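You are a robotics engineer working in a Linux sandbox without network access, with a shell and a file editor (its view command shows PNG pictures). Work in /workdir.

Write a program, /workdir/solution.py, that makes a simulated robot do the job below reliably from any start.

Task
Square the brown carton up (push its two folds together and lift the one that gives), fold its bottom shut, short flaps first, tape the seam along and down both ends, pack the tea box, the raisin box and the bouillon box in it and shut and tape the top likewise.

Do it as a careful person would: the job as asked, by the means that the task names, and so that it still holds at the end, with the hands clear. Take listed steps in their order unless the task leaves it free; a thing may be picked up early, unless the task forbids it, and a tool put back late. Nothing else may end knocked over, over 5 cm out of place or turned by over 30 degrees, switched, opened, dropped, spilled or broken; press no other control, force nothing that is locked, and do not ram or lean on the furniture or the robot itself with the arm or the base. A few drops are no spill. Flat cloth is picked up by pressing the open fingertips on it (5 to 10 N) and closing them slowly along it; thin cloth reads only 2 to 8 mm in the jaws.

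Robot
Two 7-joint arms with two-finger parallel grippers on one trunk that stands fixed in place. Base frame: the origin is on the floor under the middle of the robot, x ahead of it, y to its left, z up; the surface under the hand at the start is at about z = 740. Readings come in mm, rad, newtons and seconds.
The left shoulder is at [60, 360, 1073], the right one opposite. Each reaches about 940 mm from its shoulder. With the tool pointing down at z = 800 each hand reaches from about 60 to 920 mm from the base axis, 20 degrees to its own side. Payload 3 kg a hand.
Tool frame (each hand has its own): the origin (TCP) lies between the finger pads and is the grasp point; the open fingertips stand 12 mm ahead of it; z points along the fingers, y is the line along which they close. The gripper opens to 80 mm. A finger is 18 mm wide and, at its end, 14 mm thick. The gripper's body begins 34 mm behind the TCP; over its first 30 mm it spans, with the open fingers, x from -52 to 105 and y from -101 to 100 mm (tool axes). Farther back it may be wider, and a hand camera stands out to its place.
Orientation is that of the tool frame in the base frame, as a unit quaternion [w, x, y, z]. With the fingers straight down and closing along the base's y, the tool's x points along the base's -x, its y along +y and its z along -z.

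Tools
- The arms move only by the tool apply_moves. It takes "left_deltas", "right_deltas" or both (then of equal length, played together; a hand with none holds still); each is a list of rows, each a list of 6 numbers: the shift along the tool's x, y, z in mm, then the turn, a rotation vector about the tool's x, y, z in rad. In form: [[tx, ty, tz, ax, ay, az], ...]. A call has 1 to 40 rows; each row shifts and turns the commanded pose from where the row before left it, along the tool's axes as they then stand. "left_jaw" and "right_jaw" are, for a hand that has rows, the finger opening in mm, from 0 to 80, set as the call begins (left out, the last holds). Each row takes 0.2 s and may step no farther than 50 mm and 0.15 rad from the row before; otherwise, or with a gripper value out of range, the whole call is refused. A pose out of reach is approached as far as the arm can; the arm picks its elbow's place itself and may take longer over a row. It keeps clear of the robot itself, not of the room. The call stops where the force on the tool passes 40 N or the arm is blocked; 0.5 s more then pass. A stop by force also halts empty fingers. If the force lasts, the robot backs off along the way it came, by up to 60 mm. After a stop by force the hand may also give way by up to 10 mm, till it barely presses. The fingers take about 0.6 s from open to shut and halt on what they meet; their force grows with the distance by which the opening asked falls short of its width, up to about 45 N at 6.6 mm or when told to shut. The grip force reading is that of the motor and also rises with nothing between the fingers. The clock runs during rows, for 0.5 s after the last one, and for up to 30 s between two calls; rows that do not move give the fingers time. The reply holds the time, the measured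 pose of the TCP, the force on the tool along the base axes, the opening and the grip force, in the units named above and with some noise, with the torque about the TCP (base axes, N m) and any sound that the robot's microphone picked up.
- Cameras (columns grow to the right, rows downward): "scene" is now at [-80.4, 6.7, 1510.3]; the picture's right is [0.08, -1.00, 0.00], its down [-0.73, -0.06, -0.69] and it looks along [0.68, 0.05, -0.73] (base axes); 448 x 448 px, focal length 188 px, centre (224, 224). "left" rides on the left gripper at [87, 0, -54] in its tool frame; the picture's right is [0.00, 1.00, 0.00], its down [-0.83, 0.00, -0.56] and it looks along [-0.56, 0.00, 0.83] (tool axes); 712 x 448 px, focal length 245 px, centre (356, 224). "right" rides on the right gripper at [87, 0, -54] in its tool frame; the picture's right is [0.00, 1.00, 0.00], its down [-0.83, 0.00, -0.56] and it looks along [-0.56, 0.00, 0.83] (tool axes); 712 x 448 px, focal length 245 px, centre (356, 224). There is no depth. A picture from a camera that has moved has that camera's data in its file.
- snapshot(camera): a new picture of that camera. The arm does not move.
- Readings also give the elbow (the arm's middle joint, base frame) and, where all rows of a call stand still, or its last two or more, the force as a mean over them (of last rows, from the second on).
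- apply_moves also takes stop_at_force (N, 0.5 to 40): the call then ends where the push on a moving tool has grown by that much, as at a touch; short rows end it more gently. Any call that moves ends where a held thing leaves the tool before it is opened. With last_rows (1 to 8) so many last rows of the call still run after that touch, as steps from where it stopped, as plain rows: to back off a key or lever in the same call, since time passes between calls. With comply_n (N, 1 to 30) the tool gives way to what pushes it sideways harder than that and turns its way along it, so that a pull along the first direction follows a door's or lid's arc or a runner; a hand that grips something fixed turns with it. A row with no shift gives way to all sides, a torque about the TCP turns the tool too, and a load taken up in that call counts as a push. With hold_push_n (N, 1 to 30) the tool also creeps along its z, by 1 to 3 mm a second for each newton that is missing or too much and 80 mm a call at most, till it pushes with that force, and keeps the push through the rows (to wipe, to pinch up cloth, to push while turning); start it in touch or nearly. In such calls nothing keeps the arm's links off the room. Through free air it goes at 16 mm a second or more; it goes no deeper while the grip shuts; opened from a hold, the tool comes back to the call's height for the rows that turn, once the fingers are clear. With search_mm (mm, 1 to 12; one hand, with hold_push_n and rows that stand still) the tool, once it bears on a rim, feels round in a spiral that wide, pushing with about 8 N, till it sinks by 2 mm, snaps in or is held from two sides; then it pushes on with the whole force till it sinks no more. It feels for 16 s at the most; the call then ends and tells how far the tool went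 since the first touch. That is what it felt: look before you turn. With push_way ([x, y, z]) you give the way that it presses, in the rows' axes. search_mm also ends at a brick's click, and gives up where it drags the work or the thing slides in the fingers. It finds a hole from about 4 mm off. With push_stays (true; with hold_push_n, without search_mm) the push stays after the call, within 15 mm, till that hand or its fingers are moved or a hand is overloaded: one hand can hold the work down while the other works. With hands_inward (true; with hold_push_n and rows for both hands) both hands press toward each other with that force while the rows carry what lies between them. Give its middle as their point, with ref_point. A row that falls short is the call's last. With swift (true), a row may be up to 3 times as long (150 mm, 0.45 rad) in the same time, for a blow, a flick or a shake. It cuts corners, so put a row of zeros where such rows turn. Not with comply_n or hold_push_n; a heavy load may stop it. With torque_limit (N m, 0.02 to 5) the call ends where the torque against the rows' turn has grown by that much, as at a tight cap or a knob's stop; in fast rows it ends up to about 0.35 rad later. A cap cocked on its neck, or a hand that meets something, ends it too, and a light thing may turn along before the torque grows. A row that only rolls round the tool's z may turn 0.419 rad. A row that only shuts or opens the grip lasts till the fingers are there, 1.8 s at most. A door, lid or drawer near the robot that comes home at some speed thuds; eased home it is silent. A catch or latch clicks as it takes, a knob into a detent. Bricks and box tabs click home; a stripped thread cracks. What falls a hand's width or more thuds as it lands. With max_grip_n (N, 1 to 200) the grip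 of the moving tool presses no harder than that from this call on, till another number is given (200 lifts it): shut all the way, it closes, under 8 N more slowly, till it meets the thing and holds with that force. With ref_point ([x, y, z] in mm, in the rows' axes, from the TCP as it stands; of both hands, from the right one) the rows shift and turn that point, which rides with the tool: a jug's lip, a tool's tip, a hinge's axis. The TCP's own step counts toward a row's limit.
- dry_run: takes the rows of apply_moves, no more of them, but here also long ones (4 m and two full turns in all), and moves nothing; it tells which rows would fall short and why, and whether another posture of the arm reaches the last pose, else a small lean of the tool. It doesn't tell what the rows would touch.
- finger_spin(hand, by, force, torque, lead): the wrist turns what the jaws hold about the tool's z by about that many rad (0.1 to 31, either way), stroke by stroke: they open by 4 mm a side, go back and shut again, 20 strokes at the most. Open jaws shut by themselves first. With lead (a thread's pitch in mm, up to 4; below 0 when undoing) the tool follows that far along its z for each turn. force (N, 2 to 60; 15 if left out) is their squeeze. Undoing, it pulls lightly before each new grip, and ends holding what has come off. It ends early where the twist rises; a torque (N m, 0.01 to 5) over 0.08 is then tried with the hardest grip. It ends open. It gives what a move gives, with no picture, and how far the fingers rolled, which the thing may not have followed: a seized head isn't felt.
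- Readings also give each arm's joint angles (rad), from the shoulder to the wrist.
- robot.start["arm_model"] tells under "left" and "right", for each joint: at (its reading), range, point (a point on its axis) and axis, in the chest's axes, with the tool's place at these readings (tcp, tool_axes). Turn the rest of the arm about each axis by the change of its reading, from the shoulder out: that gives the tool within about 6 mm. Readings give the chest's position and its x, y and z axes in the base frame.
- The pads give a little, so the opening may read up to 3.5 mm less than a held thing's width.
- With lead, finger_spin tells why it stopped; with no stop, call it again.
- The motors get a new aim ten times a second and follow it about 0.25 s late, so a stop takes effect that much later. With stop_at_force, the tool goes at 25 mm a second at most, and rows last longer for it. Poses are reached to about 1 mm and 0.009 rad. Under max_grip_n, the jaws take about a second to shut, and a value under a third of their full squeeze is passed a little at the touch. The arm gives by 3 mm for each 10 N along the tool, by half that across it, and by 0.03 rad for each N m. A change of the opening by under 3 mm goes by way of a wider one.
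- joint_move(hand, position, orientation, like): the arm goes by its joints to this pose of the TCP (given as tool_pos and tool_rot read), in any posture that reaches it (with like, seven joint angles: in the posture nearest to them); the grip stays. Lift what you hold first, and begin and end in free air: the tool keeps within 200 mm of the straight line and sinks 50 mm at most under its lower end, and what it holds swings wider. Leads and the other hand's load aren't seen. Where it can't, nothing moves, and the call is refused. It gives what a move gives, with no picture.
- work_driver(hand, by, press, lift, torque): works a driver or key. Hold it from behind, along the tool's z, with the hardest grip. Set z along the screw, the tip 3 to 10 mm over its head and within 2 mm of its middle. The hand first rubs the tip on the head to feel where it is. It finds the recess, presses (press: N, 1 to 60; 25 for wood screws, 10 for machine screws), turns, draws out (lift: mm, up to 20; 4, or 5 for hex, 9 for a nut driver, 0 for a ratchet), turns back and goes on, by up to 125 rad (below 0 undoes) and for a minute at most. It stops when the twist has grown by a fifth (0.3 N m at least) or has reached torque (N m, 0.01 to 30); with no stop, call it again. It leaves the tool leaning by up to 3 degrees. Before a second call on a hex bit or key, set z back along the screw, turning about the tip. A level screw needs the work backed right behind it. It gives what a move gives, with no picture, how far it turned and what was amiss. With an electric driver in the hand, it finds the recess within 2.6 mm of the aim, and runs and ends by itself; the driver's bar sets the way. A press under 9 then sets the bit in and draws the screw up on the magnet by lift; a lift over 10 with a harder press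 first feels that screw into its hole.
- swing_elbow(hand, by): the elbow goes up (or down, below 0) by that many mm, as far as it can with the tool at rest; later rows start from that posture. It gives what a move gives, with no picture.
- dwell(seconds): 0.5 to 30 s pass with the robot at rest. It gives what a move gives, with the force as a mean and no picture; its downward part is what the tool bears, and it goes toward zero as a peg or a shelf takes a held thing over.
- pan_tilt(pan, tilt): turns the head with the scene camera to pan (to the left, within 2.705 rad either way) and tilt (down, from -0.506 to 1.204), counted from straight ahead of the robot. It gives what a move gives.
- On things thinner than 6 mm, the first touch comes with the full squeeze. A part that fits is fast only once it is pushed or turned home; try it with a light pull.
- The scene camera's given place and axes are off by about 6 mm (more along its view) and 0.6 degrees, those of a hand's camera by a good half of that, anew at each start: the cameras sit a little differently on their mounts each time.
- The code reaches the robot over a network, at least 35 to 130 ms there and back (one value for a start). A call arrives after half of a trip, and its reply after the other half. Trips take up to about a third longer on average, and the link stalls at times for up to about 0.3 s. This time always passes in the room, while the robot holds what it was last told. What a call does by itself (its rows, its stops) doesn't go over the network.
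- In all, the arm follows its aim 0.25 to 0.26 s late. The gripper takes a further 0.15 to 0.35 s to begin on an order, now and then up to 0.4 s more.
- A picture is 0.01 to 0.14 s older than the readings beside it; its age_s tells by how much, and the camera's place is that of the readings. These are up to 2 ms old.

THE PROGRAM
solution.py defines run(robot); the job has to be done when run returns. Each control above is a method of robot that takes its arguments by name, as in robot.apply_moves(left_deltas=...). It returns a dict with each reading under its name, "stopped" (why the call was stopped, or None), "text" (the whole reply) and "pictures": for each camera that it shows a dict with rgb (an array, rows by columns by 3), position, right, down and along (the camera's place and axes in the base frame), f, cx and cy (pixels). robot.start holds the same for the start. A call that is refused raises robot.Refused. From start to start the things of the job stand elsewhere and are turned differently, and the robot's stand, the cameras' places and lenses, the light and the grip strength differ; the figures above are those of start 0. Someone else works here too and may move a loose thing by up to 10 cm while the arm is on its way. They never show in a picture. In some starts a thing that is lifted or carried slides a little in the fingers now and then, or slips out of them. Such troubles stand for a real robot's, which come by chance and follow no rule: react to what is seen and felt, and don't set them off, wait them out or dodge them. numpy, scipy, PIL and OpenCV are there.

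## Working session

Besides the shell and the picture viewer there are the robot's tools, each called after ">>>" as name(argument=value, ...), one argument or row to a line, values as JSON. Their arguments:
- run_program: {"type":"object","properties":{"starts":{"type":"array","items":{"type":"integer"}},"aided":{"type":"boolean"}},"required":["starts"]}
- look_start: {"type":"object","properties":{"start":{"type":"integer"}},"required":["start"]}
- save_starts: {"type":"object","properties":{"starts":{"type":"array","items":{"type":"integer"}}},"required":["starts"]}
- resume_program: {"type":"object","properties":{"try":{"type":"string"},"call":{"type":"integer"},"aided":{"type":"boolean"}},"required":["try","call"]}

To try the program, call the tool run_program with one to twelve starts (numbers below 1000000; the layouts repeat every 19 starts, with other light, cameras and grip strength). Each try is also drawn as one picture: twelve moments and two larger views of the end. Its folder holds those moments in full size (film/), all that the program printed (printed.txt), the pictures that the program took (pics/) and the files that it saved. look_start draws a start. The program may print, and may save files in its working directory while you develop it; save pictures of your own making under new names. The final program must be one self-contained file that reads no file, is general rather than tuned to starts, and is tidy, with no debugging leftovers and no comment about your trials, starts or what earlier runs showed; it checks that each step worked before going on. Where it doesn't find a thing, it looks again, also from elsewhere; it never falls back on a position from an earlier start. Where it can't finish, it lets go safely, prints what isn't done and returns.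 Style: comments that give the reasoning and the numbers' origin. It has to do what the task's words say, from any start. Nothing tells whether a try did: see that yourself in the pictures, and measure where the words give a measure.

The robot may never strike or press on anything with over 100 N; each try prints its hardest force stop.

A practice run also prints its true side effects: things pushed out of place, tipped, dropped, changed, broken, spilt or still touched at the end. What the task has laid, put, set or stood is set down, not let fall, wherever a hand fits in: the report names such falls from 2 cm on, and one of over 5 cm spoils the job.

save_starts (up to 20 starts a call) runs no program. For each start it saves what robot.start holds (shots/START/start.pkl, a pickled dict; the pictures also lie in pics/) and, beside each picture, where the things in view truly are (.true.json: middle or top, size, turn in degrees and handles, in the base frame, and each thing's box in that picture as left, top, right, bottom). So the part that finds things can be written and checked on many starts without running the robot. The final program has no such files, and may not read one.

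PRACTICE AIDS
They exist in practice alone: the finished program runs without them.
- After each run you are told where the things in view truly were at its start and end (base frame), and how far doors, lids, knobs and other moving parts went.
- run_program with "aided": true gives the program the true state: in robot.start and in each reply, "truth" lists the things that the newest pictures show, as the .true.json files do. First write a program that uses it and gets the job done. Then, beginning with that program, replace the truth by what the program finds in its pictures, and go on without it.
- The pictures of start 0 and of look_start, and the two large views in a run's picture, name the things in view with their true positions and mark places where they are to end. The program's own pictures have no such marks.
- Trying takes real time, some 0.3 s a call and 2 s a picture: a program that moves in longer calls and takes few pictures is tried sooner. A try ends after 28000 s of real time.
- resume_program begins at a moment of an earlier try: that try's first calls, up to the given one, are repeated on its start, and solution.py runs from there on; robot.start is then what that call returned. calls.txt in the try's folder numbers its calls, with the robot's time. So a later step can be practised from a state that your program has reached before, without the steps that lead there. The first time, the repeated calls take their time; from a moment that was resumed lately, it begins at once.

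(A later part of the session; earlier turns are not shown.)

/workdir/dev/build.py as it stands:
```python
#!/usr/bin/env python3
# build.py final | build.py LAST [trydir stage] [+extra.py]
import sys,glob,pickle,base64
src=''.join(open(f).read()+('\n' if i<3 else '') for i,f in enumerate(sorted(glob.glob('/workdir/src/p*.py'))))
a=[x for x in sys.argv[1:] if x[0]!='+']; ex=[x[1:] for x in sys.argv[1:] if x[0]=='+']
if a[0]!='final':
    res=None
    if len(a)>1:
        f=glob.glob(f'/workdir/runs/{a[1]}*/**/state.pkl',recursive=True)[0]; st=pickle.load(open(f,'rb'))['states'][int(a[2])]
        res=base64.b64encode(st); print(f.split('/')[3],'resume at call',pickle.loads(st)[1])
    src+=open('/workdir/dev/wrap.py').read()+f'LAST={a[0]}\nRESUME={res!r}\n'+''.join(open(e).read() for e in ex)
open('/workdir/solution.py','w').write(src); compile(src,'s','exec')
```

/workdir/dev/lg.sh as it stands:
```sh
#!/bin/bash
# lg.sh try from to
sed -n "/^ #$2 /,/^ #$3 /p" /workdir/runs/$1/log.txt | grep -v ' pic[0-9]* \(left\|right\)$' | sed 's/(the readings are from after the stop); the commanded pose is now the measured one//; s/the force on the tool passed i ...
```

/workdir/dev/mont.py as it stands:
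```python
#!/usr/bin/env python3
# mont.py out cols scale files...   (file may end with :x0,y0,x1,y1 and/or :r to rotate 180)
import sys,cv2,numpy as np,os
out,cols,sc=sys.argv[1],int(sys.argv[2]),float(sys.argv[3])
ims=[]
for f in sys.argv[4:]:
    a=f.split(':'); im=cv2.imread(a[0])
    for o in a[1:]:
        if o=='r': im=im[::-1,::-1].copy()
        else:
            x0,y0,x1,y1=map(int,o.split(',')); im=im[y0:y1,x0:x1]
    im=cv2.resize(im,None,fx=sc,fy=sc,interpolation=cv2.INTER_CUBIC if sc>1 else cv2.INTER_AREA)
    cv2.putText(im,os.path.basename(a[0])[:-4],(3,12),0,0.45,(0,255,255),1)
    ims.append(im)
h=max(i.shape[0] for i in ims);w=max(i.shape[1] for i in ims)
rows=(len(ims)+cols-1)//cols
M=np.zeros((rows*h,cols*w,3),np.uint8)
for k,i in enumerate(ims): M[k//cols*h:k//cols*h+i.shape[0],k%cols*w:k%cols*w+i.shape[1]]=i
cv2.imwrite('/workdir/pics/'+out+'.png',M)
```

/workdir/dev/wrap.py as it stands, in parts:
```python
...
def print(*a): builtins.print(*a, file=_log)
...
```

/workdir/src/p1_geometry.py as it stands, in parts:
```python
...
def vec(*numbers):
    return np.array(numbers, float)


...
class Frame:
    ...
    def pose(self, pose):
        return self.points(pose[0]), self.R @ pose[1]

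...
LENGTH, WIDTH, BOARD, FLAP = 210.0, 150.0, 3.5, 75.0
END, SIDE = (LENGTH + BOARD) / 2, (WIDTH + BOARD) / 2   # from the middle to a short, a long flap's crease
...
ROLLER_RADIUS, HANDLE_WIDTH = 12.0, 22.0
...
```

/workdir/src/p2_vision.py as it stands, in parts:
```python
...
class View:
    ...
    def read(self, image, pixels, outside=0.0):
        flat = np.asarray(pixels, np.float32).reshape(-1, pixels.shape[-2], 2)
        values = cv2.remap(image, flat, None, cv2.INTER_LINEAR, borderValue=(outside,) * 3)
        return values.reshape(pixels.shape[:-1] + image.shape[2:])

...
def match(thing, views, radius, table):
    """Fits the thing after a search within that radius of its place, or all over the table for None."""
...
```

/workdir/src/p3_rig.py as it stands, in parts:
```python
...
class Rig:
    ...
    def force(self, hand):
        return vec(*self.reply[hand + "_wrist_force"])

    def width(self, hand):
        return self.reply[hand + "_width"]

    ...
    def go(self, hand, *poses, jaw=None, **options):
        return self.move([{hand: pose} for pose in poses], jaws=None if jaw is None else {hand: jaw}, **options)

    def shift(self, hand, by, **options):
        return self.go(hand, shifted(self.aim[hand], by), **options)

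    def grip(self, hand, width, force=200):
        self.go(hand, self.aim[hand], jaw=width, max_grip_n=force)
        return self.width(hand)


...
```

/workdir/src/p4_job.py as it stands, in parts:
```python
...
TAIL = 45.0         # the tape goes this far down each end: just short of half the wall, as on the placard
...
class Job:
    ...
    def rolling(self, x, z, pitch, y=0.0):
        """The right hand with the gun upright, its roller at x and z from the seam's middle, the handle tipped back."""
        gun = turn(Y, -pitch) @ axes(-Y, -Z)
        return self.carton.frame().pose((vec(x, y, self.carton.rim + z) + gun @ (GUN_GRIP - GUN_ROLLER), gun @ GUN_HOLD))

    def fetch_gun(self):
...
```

```bash
cd /workdir && cat > dev/pic.py <<'E'
#!/usr/bin/env python3
# pic.py try fn [k]: files of the pictures taken in function fn
import sys,glob,re
d=glob.glob(f'/workdir/runs/{sys.argv[1]}')[0]; L=open(d+'/log.txt').read()
pics=[p for p in sorted(glob.glob(d+'/pics/*.png')) if '/000_' not in p]
total=max(int(x) for x in re.findall(r' pic(\d+) ',L)); pics=pics[-total:]
fs=[pics[int(n)-1] for n in re.findall(rf's {sys.argv[2]} pic(\d+) ',L)]
print(*(eval('fs[%s]'%sys.argv[3]) if len(sys.argv)>3 else fs))
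E
chmod +x dev/pic.py; dev/mont.py m 4 0.62 $(for f in $(dev/pic.py 048_start55 taped 0:2) $(dev/pic.py 048_start55 taped 4:6) $(dev/pic.py 048_start45 taped 2:6)  $(dev/pic.py 048_start46 taped 0:2) $(dev/pic.py 048_start46 taped 4:6); do echo $f:110,0,610,380; done); dev/lg.sh 048_start45 346 372 170 | grep -E 'roll_tape|press' | sed 's/L([0-9,-]*)F([0-9,-]*)w[0-9]* //'
```

```text
 #348 686s roll_tape R(652,-32,1085)F(1,-1,-5)w22 | gun(692,-31,1065)y0t90 
 #349 691s roll_tape R(816,-31,980)F(0,-1,-4)w22 | gun(833,-30,940)y-79t90 
 #350 693s roll_tape R(799,-31,981)F(4,0,-4)w22 | gun(817,-29,941)y-11t90 
 #351 699s roll_tape R(702,-30,1038)F(1,0,5)w22 heard=rip | gun(733,-28,1006)y0t90 
 #352 702s roll_tape R(652,-29,1037)F(1,-1,5)w22 heard=rip | raisin(590,-23,762)y91 gun(683,-28,1006)y0t90 
 #353 703s roll_tape L(683,60,930)w80 R(652,-29,1038)F(1,-1,5)w22 | carton(644,47,792)y0t90 raisin(589,-22,762)y90 bouillon(706,-26,763)y89 
 #354 708s roll_tape R(471,-30,1014)F(0,0,2)w22 heard=rip, rip, rip | gun(511,-29,995)y0t90 
 #355 711s roll_tape L(702,-27,859)F(-5,0,12)w80
 #356 717s roll_tape R(369,-30,924)F(-3,1,-3)w22 heard=rip, rip | carton(645,47,792)y0t90 tea(648,-28,763)y91 raisin(590,-22,762)y90 bouillon(
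 #357 720s roll_tape R(368,-31,892)F(-3,1,-4)w22 | gun(412,-29,893)y0t90 
 #358 721s roll_tape R(352,-30,892)F(1,0,-3)w22 | gun(397,-29,894)y0t90 
 #359 724s roll_tape R(380,-30,972)F(0,0,-4)w22 | gun(418,-29,949)y0t90 
 #360 726s roll_tape R(360,-30,972)F(1,0,-4)w22 heard=snap | gun(398,-29,948)y0t90 
 #361 728s roll_tape L(683,93,969)w80 R(426,-120,1075)F(0,-1,-4)w22 | carton(644,48,792)y0t90 tea(647,-26,763)y91 raisin(590,-21,762)y91 bouillon(707,-24,763)y89 gun(457,
 #362 730s roll_tape L(578,112,1034)w80 R(542,-259,1082)F(0,0,-4)w22 | gun(579,-258,1058)y-1t90 
```

View /workdir/pics/m.png

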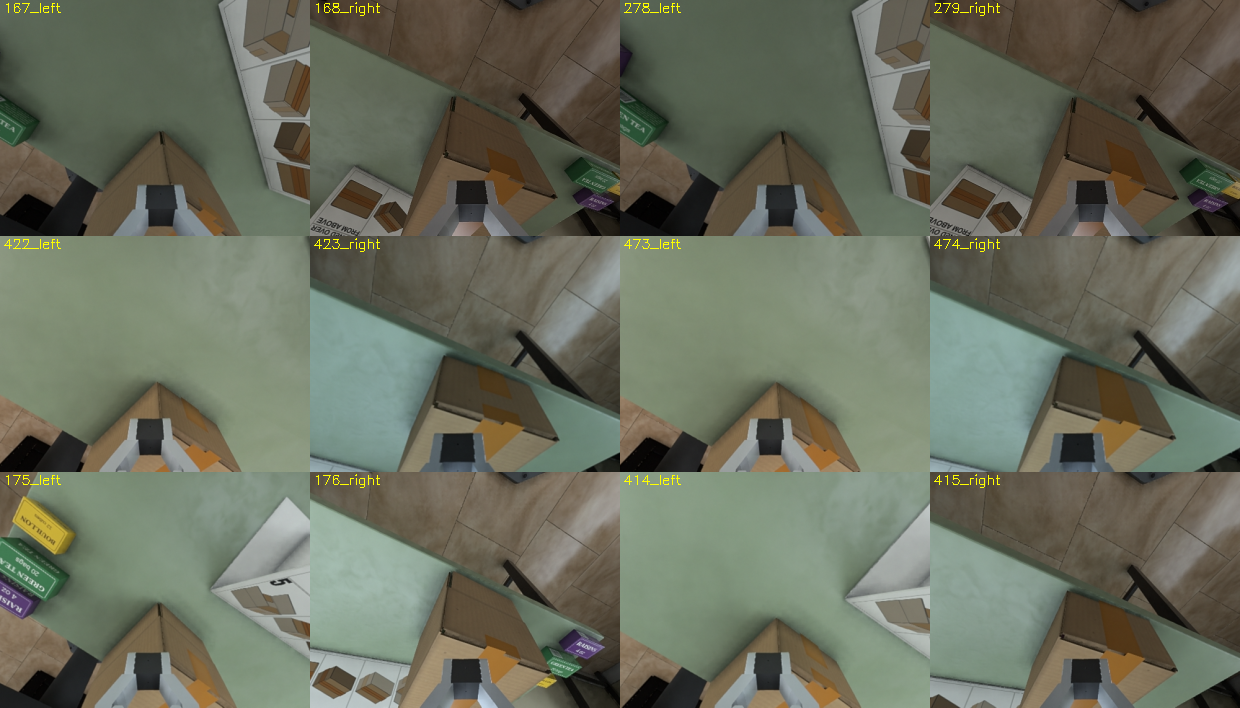

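```bash
cd /workdir && cat > dev/tapes.py <<'E'
#!/usr/bin/env python3
import sys,glob,re
for f in sorted(glob.glob(f'/workdir/runs/{sys.argv[1]}*/log.txt')):
    o=[]
    for l in open(f):
        m=re.match(r' #(\d+) \d+s (roll_tape|press|lay|bear).* R\((\d+),(-?\d+),(\d+)\)(F\(([-\d,]+)\))?',l)
        if m:
            x=int(m[3])
            if x>770 or x<410 or len(sys.argv)>2: o.append(('#'+m[1]+' ' if not o else '')+f"{'p' if m[2]=='press' else ''}{x},{m[5]}[{(m[7] or '').split(',')[0]}]"+'r'*l.count('rip')+'S'*l.count('snap'))
        if l.startswith('TAPE'): print(f.split('/')[3][-2:],' '.join(o),l.strip().split('] [')[1]); o=[]
E
chmod +x dev/tapes.py; dev/tapes.py 048; dev/tapes.py 046
```

```text
45 #205 816,1052[0] 798,1053[2] p795,1054[4]r 369,998[0]r p370,998[-4]r 370,964[-5]r 354,964[1] 382,1045[0] 363,1044[0]S 0.35, 0.52]
45 #349 816,980[0] 799,981[4] 369,924[-3]rr 368,892[-3] 352,892[1] 380,972[0] 360,972[1]S -0.0, 0.01]
45 #397 817,982[0] 800,983[2]r p797,982[4] 368,928[-4]rr 368,895[-3]r 352,894[-1] 381,974[1] 360,974[0]S 0.31, 0.47]
46 #118 819,1055[0] 801,1055[3] p799,1055[5]r 370,1000[-3]rr 370,966[-3] 355,966[0] 382,1046[0] 362,1046[0]S 0.33, 0.02]
46 #167 817,1055[0] 799,1056[4] 368,999[-3]rr p370,999[-7] 370,965[-5]r 355,965[0] 383,1046[-1] 363,1045[1]S 0.33, 0.51]
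46 #316 815,982[0] 797,982[3] 366,926[-2]r p367,926[-6]r 367,892[-6]r 353,892[0] 380,973[0] 360,972[0]S 0.01, 0.49]
46 #389 813,980[0] 795,981[5]r 365,925[-3]r p366,925[-7]r 366,891[-4]r 351,892[0] 379,972[0] 360,972[0]S 0.31, 0.47]
50 #121 815,1054[-1] 798,1054[3] 367,999[-4]rr 368,965[-3]r 351,964[0] 380,1046[1] 361,1044[0]S 0.03, 0.56]
50 #167 814,1054[0] 797,1055[3] p795,1055[3] 366,1003[-2]r p368,1003[-3]r 369,970[-2]r 352,970[0] 380,1050[0] 360,1050[-1]S 0.09, 0.56]
50 #218 813,1055[0] 794,1055[3] 364,1000[-2]r p366,999[-3]r p369,999[-3] p372,999[-4] p375,1000[-5] 375,965[-4]r 359,965[0] 387,1045[1] 368,1045[0]S 0.1, 0.56]
55 #110 816,1053[0] 798,1054[3] 367,1001[-4]rr 367,968[-3]r 351,968[-1] 380,1048[0] 360,1046[0]S 0.06, 0.52]
55 #160 816,1053[-1] 797,1053[2] 367,1001[-4]rr p368,1001[-6] 368,967[-6]r 354,968[1] 381,1049[0] 362,1049[0]S 0.07, 0.51]
55 #210 816,1052[0] 797,1052[2] p794,1052[5]r 364,1000[-5]rr 365,966[-3]r 350,967[-1] 379,1047[1] 359,1047[0]S 0.3, 0.52]
55 #354 812,980[0] 794,982[4]r 363,928[-3]r p364,928[-6]r 364,894[-5]r 350,895[0] 377,974[0] 357,974[-1]S 0.32, 0.52]
45 #148 827,1055[0] 808,1056[2]r p806,1055[4] 824,1056[0] 806,1056[4] 377,1000[0]r p379,1000[-4]r 379,967[-4]r 363,967[0] 391,1048[0] 371,1047[0]S 0.34, 0.51]
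```

```bash
cd /workdir && cat > dev/x_far.py <<'E'
def EXTRA(job):
    rig = job.rig; job.fetch_gun()
    wall = END + BOARD / 2 + ROLLER_RADIUS
    rig.go("right", job.rolling(95, 90, 40, -150), job.rolling(95, 80, 40), step=30)
    rig.go("right", job.rolling(wall + 15, 28, 0), job.rolling(wall + 15, -TAIL, 0), step=15, rest=6)
    w = rig.force("right")
    for d in (2, 4, 5, 6, 7, 8, 10, 12, 14, 17, 20, 24, 12, 6, 0, -10):
        rig.go("right", job.rolling(wall - d, -TAIL, 0), step=6, rest=8)
        g = PX.T["red tape gun"]; p, R = rig.pose("right")
        print("  D", d, "F", rig.force("right") - w, "L", rig.force("left"), "M", rig.reply["right_moment"], "w", rig.width("right"), rig.reply["right_finger_force"], "gun", (vec(*g["centre"]) - p) @ R, "x", round(p[0], 1), "c", PX.T["brown carton"]["centre"][0], rig.reply.get("heard"))
E
dev/build.py 7 048_start50 8 +dev/x_far.py
```

```text
048_start50 resume at call 113
```

>>> resume_program(
  try="048_start50",
  call=113,
  aided=true,
)

```text
start 50: the program ran to its end; ended at 265 s after 24 calls; force stops 2, the hardest at 40 N; side effects: carton back bottom is still touched; carton front bottom is still touched; tape gun is still touched; picture: runs/050_start50/film.png
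truly, at the start (base frame, mm): brown carton middle [711.0, -83.0, 742.0], turned -82.0 degrees; tea box middle [690.0, 248.0, 760.0], turned -150.0 degrees; brown carton inside top [667.0, -89.0, 818.0], turned -82.0 degrees; raisin box middle [867.0, 195.0, 755.0], turned 22.0 degrees; bouillon box middle [687.0, 390.0, 756.0], turned -153.0 degrees; brown carton back bottom flap middle [642.0, -243.0, 751.0], turned to 0.0 degrees (shut 90.0, open 0.0); brown carton back wall middle [730.0, -232.0, 751.0], turned to 178.0 degrees (shut 90.0, open 0.0); brown carton front bottom flap middle [623.0, -95.0, 742.0], turned to 0.0 degrees (shut 90.0, open 0.0); brown carton left bottom flap middle [623.0, -64.0, 748.0], turned to 0.0 degrees (shut 90.0, open 0.0); brown carton back top flap middle [818.0, -220.0, 751.0], turned to 0.0 degrees (shut 90.0, open 0.0); brown carton left wall middle [707.0, -53.0, 748.0], turned to 2.0 degrees (shut 90.0, open 0.0); red tape gun middle [753.0, -503.0, 769.0], turned 10.0 degrees; brown carton front top flap middle [799.0, -71.0, 742.0], turned to 0.0 degrees (shut 90.0, open 0.0); brown carton left top flap middle [791.0, -42.0, 748.0], turned to 0.0 degrees (shut 90.0, open 0.0)
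truly, at the end (base frame, mm): brown carton middle [650.0, 43.0, 866.0], turned -180.0 degrees; tea box middle [690.0, 248.0, 760.0], turned -150.0 degrees; brown carton inside top [650.0, -34.0, 911.0], turned -180.0 degrees; raisin box middle [569.0, 422.0, 755.0], turned -90.0 degrees; bouillon box middle [687.0, 390.0, 756.0], turned -153.0 degrees; brown carton right bottom flap middle [578.0, -36.0, 913.0], turned to 90.0 degrees (shut 90.0, open 0.0); brown carton front bottom flap middle [650.0, 4.0, 917.0], turned to 90.3 degrees (shut 90.0, open 0.0); brown carton back bottom flap middle [644.0, -73.0, 917.0], turned to 90.3 degrees (shut 90.0, open 0.0); red tape gun middle [828.0, -35.0, 1010.0], turned -91.0 degrees; brown carton right wall middle [540.0, -34.0, 866.0], turned to 87.4 degrees (shut 90.0, open 0.0); brown carton back wall middle [644.0, -111.0, 866.0], turned to 92.6 degrees (shut 90.0, open 0.0); brown carton left bottom flap middle [716.0, -33.0, 913.0], turned to 90.0 degrees (shut 90.0, open 0.0); brown carton right top flap middle [540.0, -34.0, 781.0], turned to -0.0 degrees (shut 90.0, open 0.0); brown carton left wall middle [754.0, -34.0, 866.0], turned to 87.4 degrees (shut 90.0, open 0.0); brown carton front top flap middle [650.0, 44.0, 778.0], turned to -1.4 degrees (shut 90.0, open 0.0); brown carton back top flap middle [644.0, -109.0, 778.0], turned to 3.6 degrees (shut 90.0, open 0.0)
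truly, parts that move: brown carton back bottom flap turns from 90 (shut) to 0 (open) degrees: 0 at the start, -0.7 to 90.3 on the way, 90.3 at the end; brown carton back wall turns from 90 (shut) to 0 (open) degrees: 178 at the start, 48.1 to 178 on the way, 92.6 at the end; brown carton front bottom flap turns from 90 (shut) to 0 (open) degrees: 0 at the start, -0.9 to 90.3 on the way, 90.3 at the end; brown carton left bottom flap turns from 90 (shut) to 0 (open) degrees: 0 at the start, 0 to 113.5 on the way, 90 at the end; brown carton back top flap turns from 90 (shut) to 0 (open) degrees: 0 at the start, -0.4 to 3.7 on the way, 3.6 at the end; brown carton left wall turns from 90 (shut) to 0 (open) degrees: 2 at the start, 2 to 131.9 on the way, 87.4 at the end; brown carton front top flap turns from 90 (shut) to 0 (open) degrees: 0 at the start, -1.4 to 1.6 on the way, -1.4 at the end; brown carton left top flap turns from 90 (shut) to 0 (open) degrees: 0 at the start, 0 to 0 on the way, 0 at the end
ok
```

```bash
cd /workdir && grep -E '^  D' runs/050*/log.txt | tr -s ' ' | cut -c1-200; dev/lg.sh 048_start50 121 135 150 | sed 's/|.*//'
```

```text
 D 2 F [ 0.9 -0.6 -0.7] L [ 0.3 2.8 16.6] M [-0.01, -0.39, -0.05] w 22.1 20.1 gun [-38.8 16.8 13.3] x 798.6 c 651.0 None
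 D 4 F [ 3.1 0.7 -1.6] L [ 0.6 1.2 17.3] M [0.0, -0.53, -0.07] w 22.1 20.1 gun [-39. 18.2 12.5] x 797.2 c 651.0 None
 D 5 F [ 3.6 -0.8 -0.9] L [-0.8 1.1 17.7] M [0.01, -0.55, -0.03] w 22.1 20.0 gun [-39.1 18.1 12.6] x 796.3 c 651.0 None
 D 6 F [ 2.3 -0.5 0.4] L [-1. 0.9 17.2] M [0.05, -0.54, -0.02] w 22.3 19.8 gun [-38.6 17.9 12.9] x 795.4 c 651.0 None
 D 7 F [ 3.2 -0.7 -1. ] L [-0.8 1.9 16.4] M [-0.02, -0.56, -0.06] w 22.4 19.7 gun [-39.4 18.3 12.6] x 794.1 c 651.0 None
 D 8 F [ 3.5 -0.4 -1.1] L [ 0.3 1.4 17.3] M [-0.02, -0.58, -0.05] w 22.3 20.0 gun [-39.3 18.4 12.6] x 792.9 c 651.0 None
 D 10 F [ 2.7 -0.8 -0.4] L [-1.1 1.3 17.2] M [0.01, -0.59, -0.03] w 22.4 20.0 gun [-38.2 18.2 13. ] x 792.0 c 651.0 None
 D 12 F [ 2.8 -1.1 0. ] L [-0.1 0.5 16.7] M [0.07, -0.59, -0.07] w 22.7 20.0 gun [-38.5 19.4 13. ] x 789.8 c 651.0 rip
 D 14 F [ 3.5 -1.3 -1.5] L [-0.8 0.9 16.5] M [0.02, -0.59, 0.0] w 22.8 19.7 gun [-38. 19.6 13.1] x 787.5 c 650.0 None
 D 17 F [ 2.8 0.3 -0.4] L [-0.9 1.5 17.5] M [0.02, -0.58, -0.03] w 23.1 19.8 gun [-38.6 19.7 12.9] x 784.5 c 650.0 None
 D 20 F [ 3.8 -0.1 -0.7] L [-0.7 0.4 17.6] M [0.05, -0.7, -0.06] w 23.5 19.8 gun [-39. 21. 12.3] x 782.1 c 650.0 None
 D 24 F [ 3.9 0.6 -1.1] L [-0.3 1.6 17.7] M [0.04, -0.65, -0.05] w 23.6 20.4 gun [-38.5 21.1 12.8] x 778.1 c 650.0 None
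 D 12 F [ 1.1 0.2 -0.9] L [-1. 0.5 17. ] M [-0.03, -0.18, -0.01] w 23.1 20.1 gun [-39.1 19.7 12.6] x 788.2 c 650.0 None
 D 6 F [ 1.1 -0.7 -0.8] L [-1.3 1.1 16.6] M [-0.01, -0.19, 0.0] w 22.7 20.1 gun [-40.6 18.9 12.9] x 795.0 c 650.0 None
 D 0 F [ 0.3 -0.4 -0.8] L [-0.3 1.2 17. ] M [0.0, -0.03, -0.03] w 22.3 19.7 gun [-41.4 17.6 12.9] x 800.4 c 650.0 None
 D -10 F [-1.4 -0.2 -0.5] L [-0.8 1.3 17.6] M [0.01, 0.07, 0.01] w 22.3 20.3 gun [-41.1 16.8 13.4] x 811.2 c 650.0 None
 #121 225s roll_tape L(600,-28,933)F(1,2,17)w80 R(815,-34,1054)F(-1,0,-4)w22 
 #122 227s roll_tape L(600,-28,933)F(0,0,16)w80 R(798,-33,1054)F(3,1,-3)w22 
 #123 234s roll_tape L(600,-28,933)F(1,0,16)w80 R(703,-30,1109)F(1,0,3)w24 heard=rip 
 #124 236s roll_tape L(600,-28,933)F(0,1,16)w80 R(652,-28,1110)F(1,1,5)w24 heard=rip 
 #125 238s roll_tape L(683,59,1006)w80 R(651,-28,1110)F(0,-1,5)w23 heard=rip 
 #126 243s roll_tape R(469,-25,1086)w23 heard=rip, rip, rip, rip 
 #127 246s roll_tape L(701,-29,933)F(-2,1,16)w80 
 #128 252s roll_tape L(701,-29,933)F(-2,-1,15)w80 R(367,-22,999)F(-4,0,-4)w22 heard=rip, rip 
 #129 254s roll_tape L(701,-29,933)F(-2,0,15)w80 R(368,-23,965)F(-3,0,-4)w22 heard=rip 
 #130 256s roll_tape L(701,-29,933)F(-2,-1,16)w80 R(351,-22,964)F(0,0,-5)w22 
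 #131 258s roll_tape L(701,-29,933)F(-2,0,15)w80 R(380,-23,1046)F(1,0,-5)w22 
 #132 260s roll_tape L(701,-29,933)F(-2,0,16)w80 R(361,-22,1044)F(0,0,-3)w22 heard=snap 
 #133 262s roll_tape L(683,92,1040)w80 R(426,-114,1149)F(1,-1,-5)w22 
 #134 264s roll_tape L(581,110,1106)w80 R(533,-256,1155)F(0,0,-4)w22 
 #135 270s put R(717,-528,809)F(0,0,-4)w22 
```

```bash
cd /workdir && cat > dev/x_grip.py <<'E'
def EXTRA(job):
    rig = job.rig; o = [rig.reply["right_finger_force"], rig.reply["left_finger_force"]]
    job.fetch_gun(); o.append(rig.reply["right_finger_force"])
    for k in range(3):
        rig.shift("right", 0 * Z, rest=20); o.append(rig.reply["right_finger_force"])
    rig.grip("right", 0, 200); o.append(rig.reply["right_finger_force"])
    rig.grip("right", 0, 100); o.append(rig.reply["right_finger_force"])
    rig.grip("right", 8, 200); o.append(rig.reply["right_finger_force"])
    builtins.print("GRIP", o, rig.width("right"))
E
dev/build.py 0 +dev/x_grip.py; grep -rhoE "finger_force'?: [0-9.]+" runs/*/printed.txt | sort | uniq -c | sort -k3 -n | tail -5; grep -rhoE " g[0-9]{2}" runs/0[0-3]*/{printed,log}.txt 2>/dev/null | sort | uniq -c | tail
```

```text
      2 finger_force: 0.0
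      1 finger_force: 0.1
      1 finger_force: 0.2
```

>>> run_program(
  starts=[0,50,46,52],
  aided=true,
)

```text
start 0: the program ran to its end; ended at 38 s after 21 calls; force stops 0; side effects: tape gun is still touched; picture: runs/051_start0/film.png
truly, at the start (base frame, mm): brown carton middle [747.0, -211.0, 742.0], turned -86.0 degrees; tea box middle [683.0, 53.0, 760.0], turned -179.0 degrees; brown carton inside top [703.0, -215.0, 818.0], turned -86.0 degrees; raisin box middle [811.0, -19.0, 755.0], turned 80.0 degrees; bouillon box middle [698.0, 194.0, 756.0], turned -52.0 degrees; brown carton back bottom flap middle [670.0, -368.0, 751.0], turned to 0.0 degrees (shut 90.0, open 0.0); brown carton front bottom flap middle [658.0, -218.0, 742.0], turned to 0.0 degrees (shut 90.0, open 0.0); brown carton back wall middle [759.0, -361.0, 751.0], turned to 178.0 degrees (shut 90.0, open 0.0); brown carton left bottom flap middle [660.0, -188.0, 748.0], turned to 0.0 degrees (shut 90.0, open 0.0); brown carton left wall middle [745.0, -181.0, 748.0], turned to 2.0 degrees (shut 90.0, open 0.0); brown carton back top flap middle [847.0, -354.0, 751.0], turned to 0.0 degrees (shut 90.0, open 0.0); brown carton front top flap middle [836.0, -205.0, 742.0], turned to 0.0 degrees (shut 90.0, open 0.0); brown carton left top flap middle [829.0, -175.0, 748.0], turned to 0.0 degrees (shut 90.0, open 0.0); red tape gun middle [754.0, -616.0, 769.0], turned 10.0 degrees
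truly, at the end (base frame, mm): brown carton middle [747.0, -211.0, 742.0], turned -86.0 degrees; tea box middle [683.0, 53.0, 760.0], turned -179.0 degrees; brown carton inside top [703.0, -215.0, 818.0], turned -86.0 degrees; raisin box middle [811.0, -19.0, 755.0], turned 80.0 degrees; bouillon box middle [698.0, 194.0, 756.0], turned -52.0 degrees; red tape gun middle [756.0, -617.0, 950.0], turned 10.0 degrees; brown carton back bottom flap middle [670.0, -368.0, 751.0], turned to 0.0 degrees (shut 90.0, open 0.0); brown carton back wall middle [759.0, -361.0, 751.0], turned to 178.0 degrees (shut 90.0, open 0.0); brown carton back top flap middle [847.0, -354.0, 751.0], turned to 0.0 degrees (shut 90.0, open 0.0)
truly, parts that move: brown carton back bottom flap turns from 90 (shut) to 0 (open) degrees: 0 at the start, 0 to 0 on the way, 0 at the end; brown carton front bottom flap turns from 90 (shut) to 0 (open) degrees: 0 at the start, 0 to 0 on the way, 0 at the end; brown carton back wall turns from 90 (shut) to 0 (open) degrees: 178 at the start, 178 to 178 on the way, 178 at the end; brown carton left bottom flap turns from 90 (shut) to 0 (open) degrees: 0 at the start, 0 to 0 on the way, 0 at the end; brown carton left wall turns from 90 (shut) to 0 (open) degrees: 2 at the start, 2 to 2 on the way, 2 at the end; brown carton back top flap turns from 90 (shut) to 0 (open) degrees: 0 at the start, 0 to 0 on the way, 0 at the end; brown carton front top flap turns from 90 (shut) to 0 (open) degrees: 0 at the start, 0 to 0 on the way, 0 at the end; brown carton left top flap turns from 90 (shut) to 0 (open) degrees: 0 at the start, 0 to 0 on the way, 0 at the end
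GRIP [32.0, 31.4, 45.2, 45.1, 45.4, 45.7, 45.1, 44.8, 44.8] 22.0
ok

start 50: the program ran to its end; ended at 39 s after 21 calls; force stops 0; side effects: tape gun is still touched; picture: runs/051_start50/film.png
truly, at the start (base frame, mm): brown carton middle [711.0, -83.0, 742.0], turned -82.0 degrees; tea box middle [690.0, 248.0, 760.0], turned -150.0 degrees; brown carton inside top [667.0, -89.0, 818.0], turned -82.0 degrees; raisin box middle [867.0, 195.0, 755.0], turned 22.0 degrees; bouillon box middle [687.0, 390.0, 756.0], turned -153.0 degrees; brown carton back bottom flap middle [642.0, -243.0, 751.0], turned to 0.0 degrees (shut 90.0, open 0.0); brown carton back wall middle [730.0, -232.0, 751.0], turned to 178.0 degrees (shut 90.0, open 0.0); brown carton front bottom flap middle [623.0, -95.0, 742.0], turned to 0.0 degrees (shut 90.0, open 0.0); brown carton left bottom flap middle [623.0, -64.0, 748.0], turned to 0.0 degrees (shut 90.0, open 0.0); brown carton back top flap middle [818.0, -220.0, 751.0], turned to 0.0 degrees (shut 90.0, open 0.0); brown carton left wall middle [707.0, -53.0, 748.0], turned to 2.0 degrees (shut 90.0, open 0.0); red tape gun middle [753.0, -503.0, 769.0], turned 10.0 degrees; brown carton front top flap middle [799.0, -71.0, 742.0], turned to 0.0 degrees (shut 90.0, open 0.0); brown carton left top flap middle [791.0, -42.0, 748.0], turned to 0.0 degrees (shut 90.0, open 0.0)
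truly, at the end (base frame, mm): brown carton middle [711.0, -83.0, 742.0], turned -82.0 degrees; tea box middle [690.0, 248.0, 760.0], turned -150.0 degrees; brown carton inside top [667.0, -89.0, 818.0], turned -82.0 degrees; raisin box middle [867.0, 195.0, 755.0], turned 22.0 degrees; bouillon box middle [687.0, 390.0, 756.0], turned -153.0 degrees; red tape gun middle [754.0, -504.0, 949.0], turned 11.0 degrees; brown carton back bottom flap middle [642.0, -243.0, 751.0], turned to 0.0 degrees (shut 90.0, open 0.0); brown carton back wall middle [730.0, -232.0, 751.0], turned to 178.0 degrees (shut 90.0, open 0.0); brown carton left wall middle [707.0, -53.0, 748.0], turned to 2.0 degrees (shut 90.0, open 0.0); brown carton left top flap middle [791.0, -42.0, 748.0], turned to 0.0 degrees (shut 90.0, open 0.0); brown carton left bottom flap middle [623.0, -64.0, 748.0], turned to 0.0 degrees (shut 90.0, open 0.0); brown carton back top flap middle [818.0, -220.0, 751.0], turned to 0.0 degrees (shut 90.0, open 0.0); brown carton front top flap middle [799.0, -71.0, 742.0], turned to 0.0 degrees (shut 90.0, open 0.0); brown carton front bottom flap middle [623.0, -95.0, 742.0], turned to 0.0 degrees (shut 90.0, open 0.0)
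truly, parts that move: brown carton back bottom flap turns from 90 (shut) to 0 (open) degrees: 0 at the start, 0 to 0 on the way, 0 at the end; brown carton back wall turns from 90 (shut) to 0 (open) degrees: 178 at the start, 178 to 178 on the way, 178 at the end; brown carton front bottom flap turns from 90 (shut) to 0 (open) degrees: 0 at the start, 0 to 0 on the way, 0 at the end; brown carton left bottom flap turns from 90 (shut) to 0 (open) degrees: 0 at the start, 0 to 0 on the way, 0 at the end; brown carton back top flap turns from 90 (shut) to 0 (open) degrees: 0 at the start, 0 to 0 on the way, 0 at the end; brown carton left wall turns from 90 (shut) to 0 (open) degrees: 2 at the start, 2 to 2 on the way, 2 at the end; brown carton front top flap turns from 90 (shut) to 0 (open) degrees: 0 at the start, 0 to 0 on the way, 0 at the end; brown carton left top flap turns from 90 (shut) to 0 (open) degrees: 0 at the start, 0 to 0 on the way, 0 at the end
GRIP [15.4, 15.9, 20.2, 20.3, 20.2, 19.7, 20.2, 20.3, 19.9] 22.1
ok

start 46: the program ran to its end; ended at 60 s after 30 calls; force stops 0; side effects: tape gun is still touched; picture: runs/051_start46/film.png
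truly, at the start (base frame, mm): brown carton middle [646.0, -267.0, 742.0], turned -66.0 degrees; tea box middle [647.0, 83.0, 760.0], turned 167.0 degrees; brown carton inside top [605.0, -285.0, 818.0], turned -66.0 degrees; raisin box middle [622.0, -84.0, 755.0], turned -161.0 degrees; bouillon box middle [772.0, 46.0, 756.0], turned 171.0 degrees; brown carton back bottom flap middle [624.0, -440.0, 751.0], turned to 0.0 degrees (shut 90.0, open 0.0); brown carton front bottom flap middle [564.0, -302.0, 742.0], turned to 0.0 degrees (shut 90.0, open 0.0); brown carton left bottom flap middle [556.0, -273.0, 748.0], turned to 0.0 degrees (shut 90.0, open 0.0); brown carton right bottom flap middle [640.0, -466.0, 744.0], turned to -0.0 degrees (shut 90.0, open 0.0); brown carton back wall middle [706.0, -404.0, 751.0], turned to 178.0 degrees (shut 90.0, open 0.0); brown carton left wall middle [633.0, -239.0, 748.0], turned to 2.0 degrees (shut 90.0, open 0.0); brown carton back top flap middle [787.0, -368.0, 751.0], turned to 0.0 degrees (shut 90.0, open 0.0); brown carton left top flap middle [711.0, -205.0, 748.0], turned to 0.0 degrees (shut 90.0, open 0.0); brown carton front top flap middle [727.0, -231.0, 742.0], turned to 0.0 degrees (shut 90.0, open 0.0)
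truly, at the end (base frame, mm): brown carton middle [646.0, -267.0, 742.0], turned -66.0 degrees; tea box middle [647.0, 83.0, 760.0], turned 167.0 degrees; brown carton inside top [605.0, -285.0, 818.0], turned -66.0 degrees; raisin box middle [622.0, -84.0, 755.0], turned -161.0 degrees; bouillon box middle [772.0, 46.0, 756.0], turned 171.0 degrees; red tape gun middle [715.0, -704.0, 948.0], turned -6.0 degrees; brown carton back bottom flap middle [624.0, -440.0, 751.0], turned to 0.0 degrees (shut 90.0, open 0.0); brown carton back wall middle [706.0, -404.0, 751.0], turned to 178.0 degrees (shut 90.0, open 0.0); brown carton back top flap middle [787.0, -368.0, 751.0], turned to 0.0 degrees (shut 90.0, open 0.0)
truly, parts that move: brown carton back bottom flap turns from 90 (shut) to 0 (open) degrees: 0 at the start, 0 to 0 on the way, 0 at the end; brown carton front bottom flap turns from 90 (shut) to 0 (open) degrees: 0 at the start, 0 to 0 on the way, 0 at the end; brown carton left bottom flap turns from 90 (shut) to 0 (open) degrees: 0 at the start, 0 to 0 on the way, 0 at the end; brown carton right bottom flap turns from 90 (shut) to 0 (open) degrees: -0 at the start, -0 to -0 on the way, -0 at the end; brown carton back wall turns from 90 (shut) to 0 (open) degrees: 178 at the start, 178 to 178 on the way, 178 at the end; brown carton left wall turns from 90 (shut) to 0 (open) degrees: 2 at the start, 2 to 2 on the way, 2 at the end; brown carton back top flap turns from 90 (shut) to 0 (open) degrees: 0 at the start, 0 to 0 on the way, 0 at the end; brown carton left top flap turns from 90 (shut) to 0 (open) degrees: 0 at the start, 0 to 0 on the way, 0 at the end
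GRIP [25.8, 29.1, 37.9, 38.1, 38.3, 37.8, 37.9, 38.0, 38.0] 21.8
ok

start 52: the program ran to its end; ended at 40 s after 21 calls; force stops 0; side effects: tape gun is still touched; picture: runs/051_start52/film.png
truly, at the start (base frame, mm): brown carton middle [764.0, -213.0, 742.0], turned -100.0 degrees; tea box middle [736.0, 12.0, 760.0], turned 100.0 degrees; brown carton inside top [720.0, -205.0, 818.0], turned -100.0 degrees; raisin box middle [875.0, 80.0, 755.0], turned 5.0 degrees; bouillon box middle [753.0, 199.0, 756.0], turned -29.0 degrees; brown carton back bottom flap middle [650.0, -345.0, 751.0], turned to 0.0 degrees (shut 90.0, open 0.0); brown carton front bottom flap middle [676.0, -198.0, 742.0], turned to 0.0 degrees (shut 90.0, open 0.0); brown carton back wall middle [738.0, -361.0, 751.0], turned to 178.0 degrees (shut 90.0, open 0.0); brown carton left bottom flap middle [685.0, -169.0, 748.0], turned to 0.0 degrees (shut 90.0, open 0.0); brown carton left wall middle [769.0, -183.0, 748.0], turned to 2.0 degrees (shut 90.0, open 0.0); brown carton back top flap middle [825.0, -376.0, 751.0], turned to 0.0 degrees (shut 90.0, open 0.0); brown carton front top flap middle [851.0, -228.0, 742.0], turned to 0.0 degrees (shut 90.0, open 0.0); brown carton left top flap middle [853.0, -198.0, 748.0], turned to 0.0 degrees (shut 90.0, open 0.0)
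truly, at the end (base frame, mm): brown carton middle [764.0, -213.0, 742.0], turned -100.0 degrees; tea box middle [736.0, 12.0, 760.0], turned 100.0 degrees; brown carton inside top [720.0, -205.0, 818.0], turned -100.0 degrees; raisin box middle [875.0, 80.0, 755.0], turned 5.0 degrees; bouillon box middle [753.0, 199.0, 756.0], turned -29.0 degrees; red tape gun middle [880.0, -617.0, 948.0], turned 8.0 degrees; brown carton right top flap middle [816.0, -405.0, 744.0], turned to -0.0 degrees (shut 90.0, open 0.0); brown carton back top flap middle [825.0, -376.0, 751.0], turned to 0.0 degrees (shut 90.0, open 0.0); brown carton back wall middle [738.0, -361.0, 751.0], turned to 178.0 degrees (shut 90.0, open 0.0); brown carton back bottom flap middle [650.0, -345.0, 751.0], turned to 0.0 degrees (shut 90.0, open 0.0); brown carton left bottom flap middle [685.0, -169.0, 748.0], turned to 0.0 degrees (shut 90.0, open 0.0)
truly, parts that move: brown carton back bottom flap turns from 90 (shut) to 0 (open) degrees: 0 at the start, 0 to 0 on the way, 0 at the end; brown carton front bottom flap turns from 90 (shut) to 0 (open) degrees: 0 at the start, 0 to 0 on the way, 0 at the end; brown carton back wall turns from 90 (shut) to 0 (open) degrees: 178 at the start, 178 to 178 on the way, 178 at the end; brown carton left bottom flap turns from 90 (shut) to 0 (open) degrees: 0 at the start, 0 to 0 on the way, 0 at the end; brown carton left wall turns from 90 (shut) to 0 (open) degrees: 2 at the start, 2 to 2 on the way, 2 at the end; brown carton back top flap turns from 90 (shut) to 0 (open) degrees: 0 at the start, 0 to 0 on the way, 0 at the end; brown carton front top flap turns from 90 (shut) to 0 (open) degrees: 0 at the start, 0 to 0 on the way, 0 at the end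; brown carton left top flap turns from 90 (shut) to 0 (open) degrees: 0 at the start, 0 to 0 on the way, 0 at the end
GRIP [25.1, 26.5, 34.0, 34.6, 33.7, 34.0, 34.0, 33.9, 34.1] 22.0
ok
```

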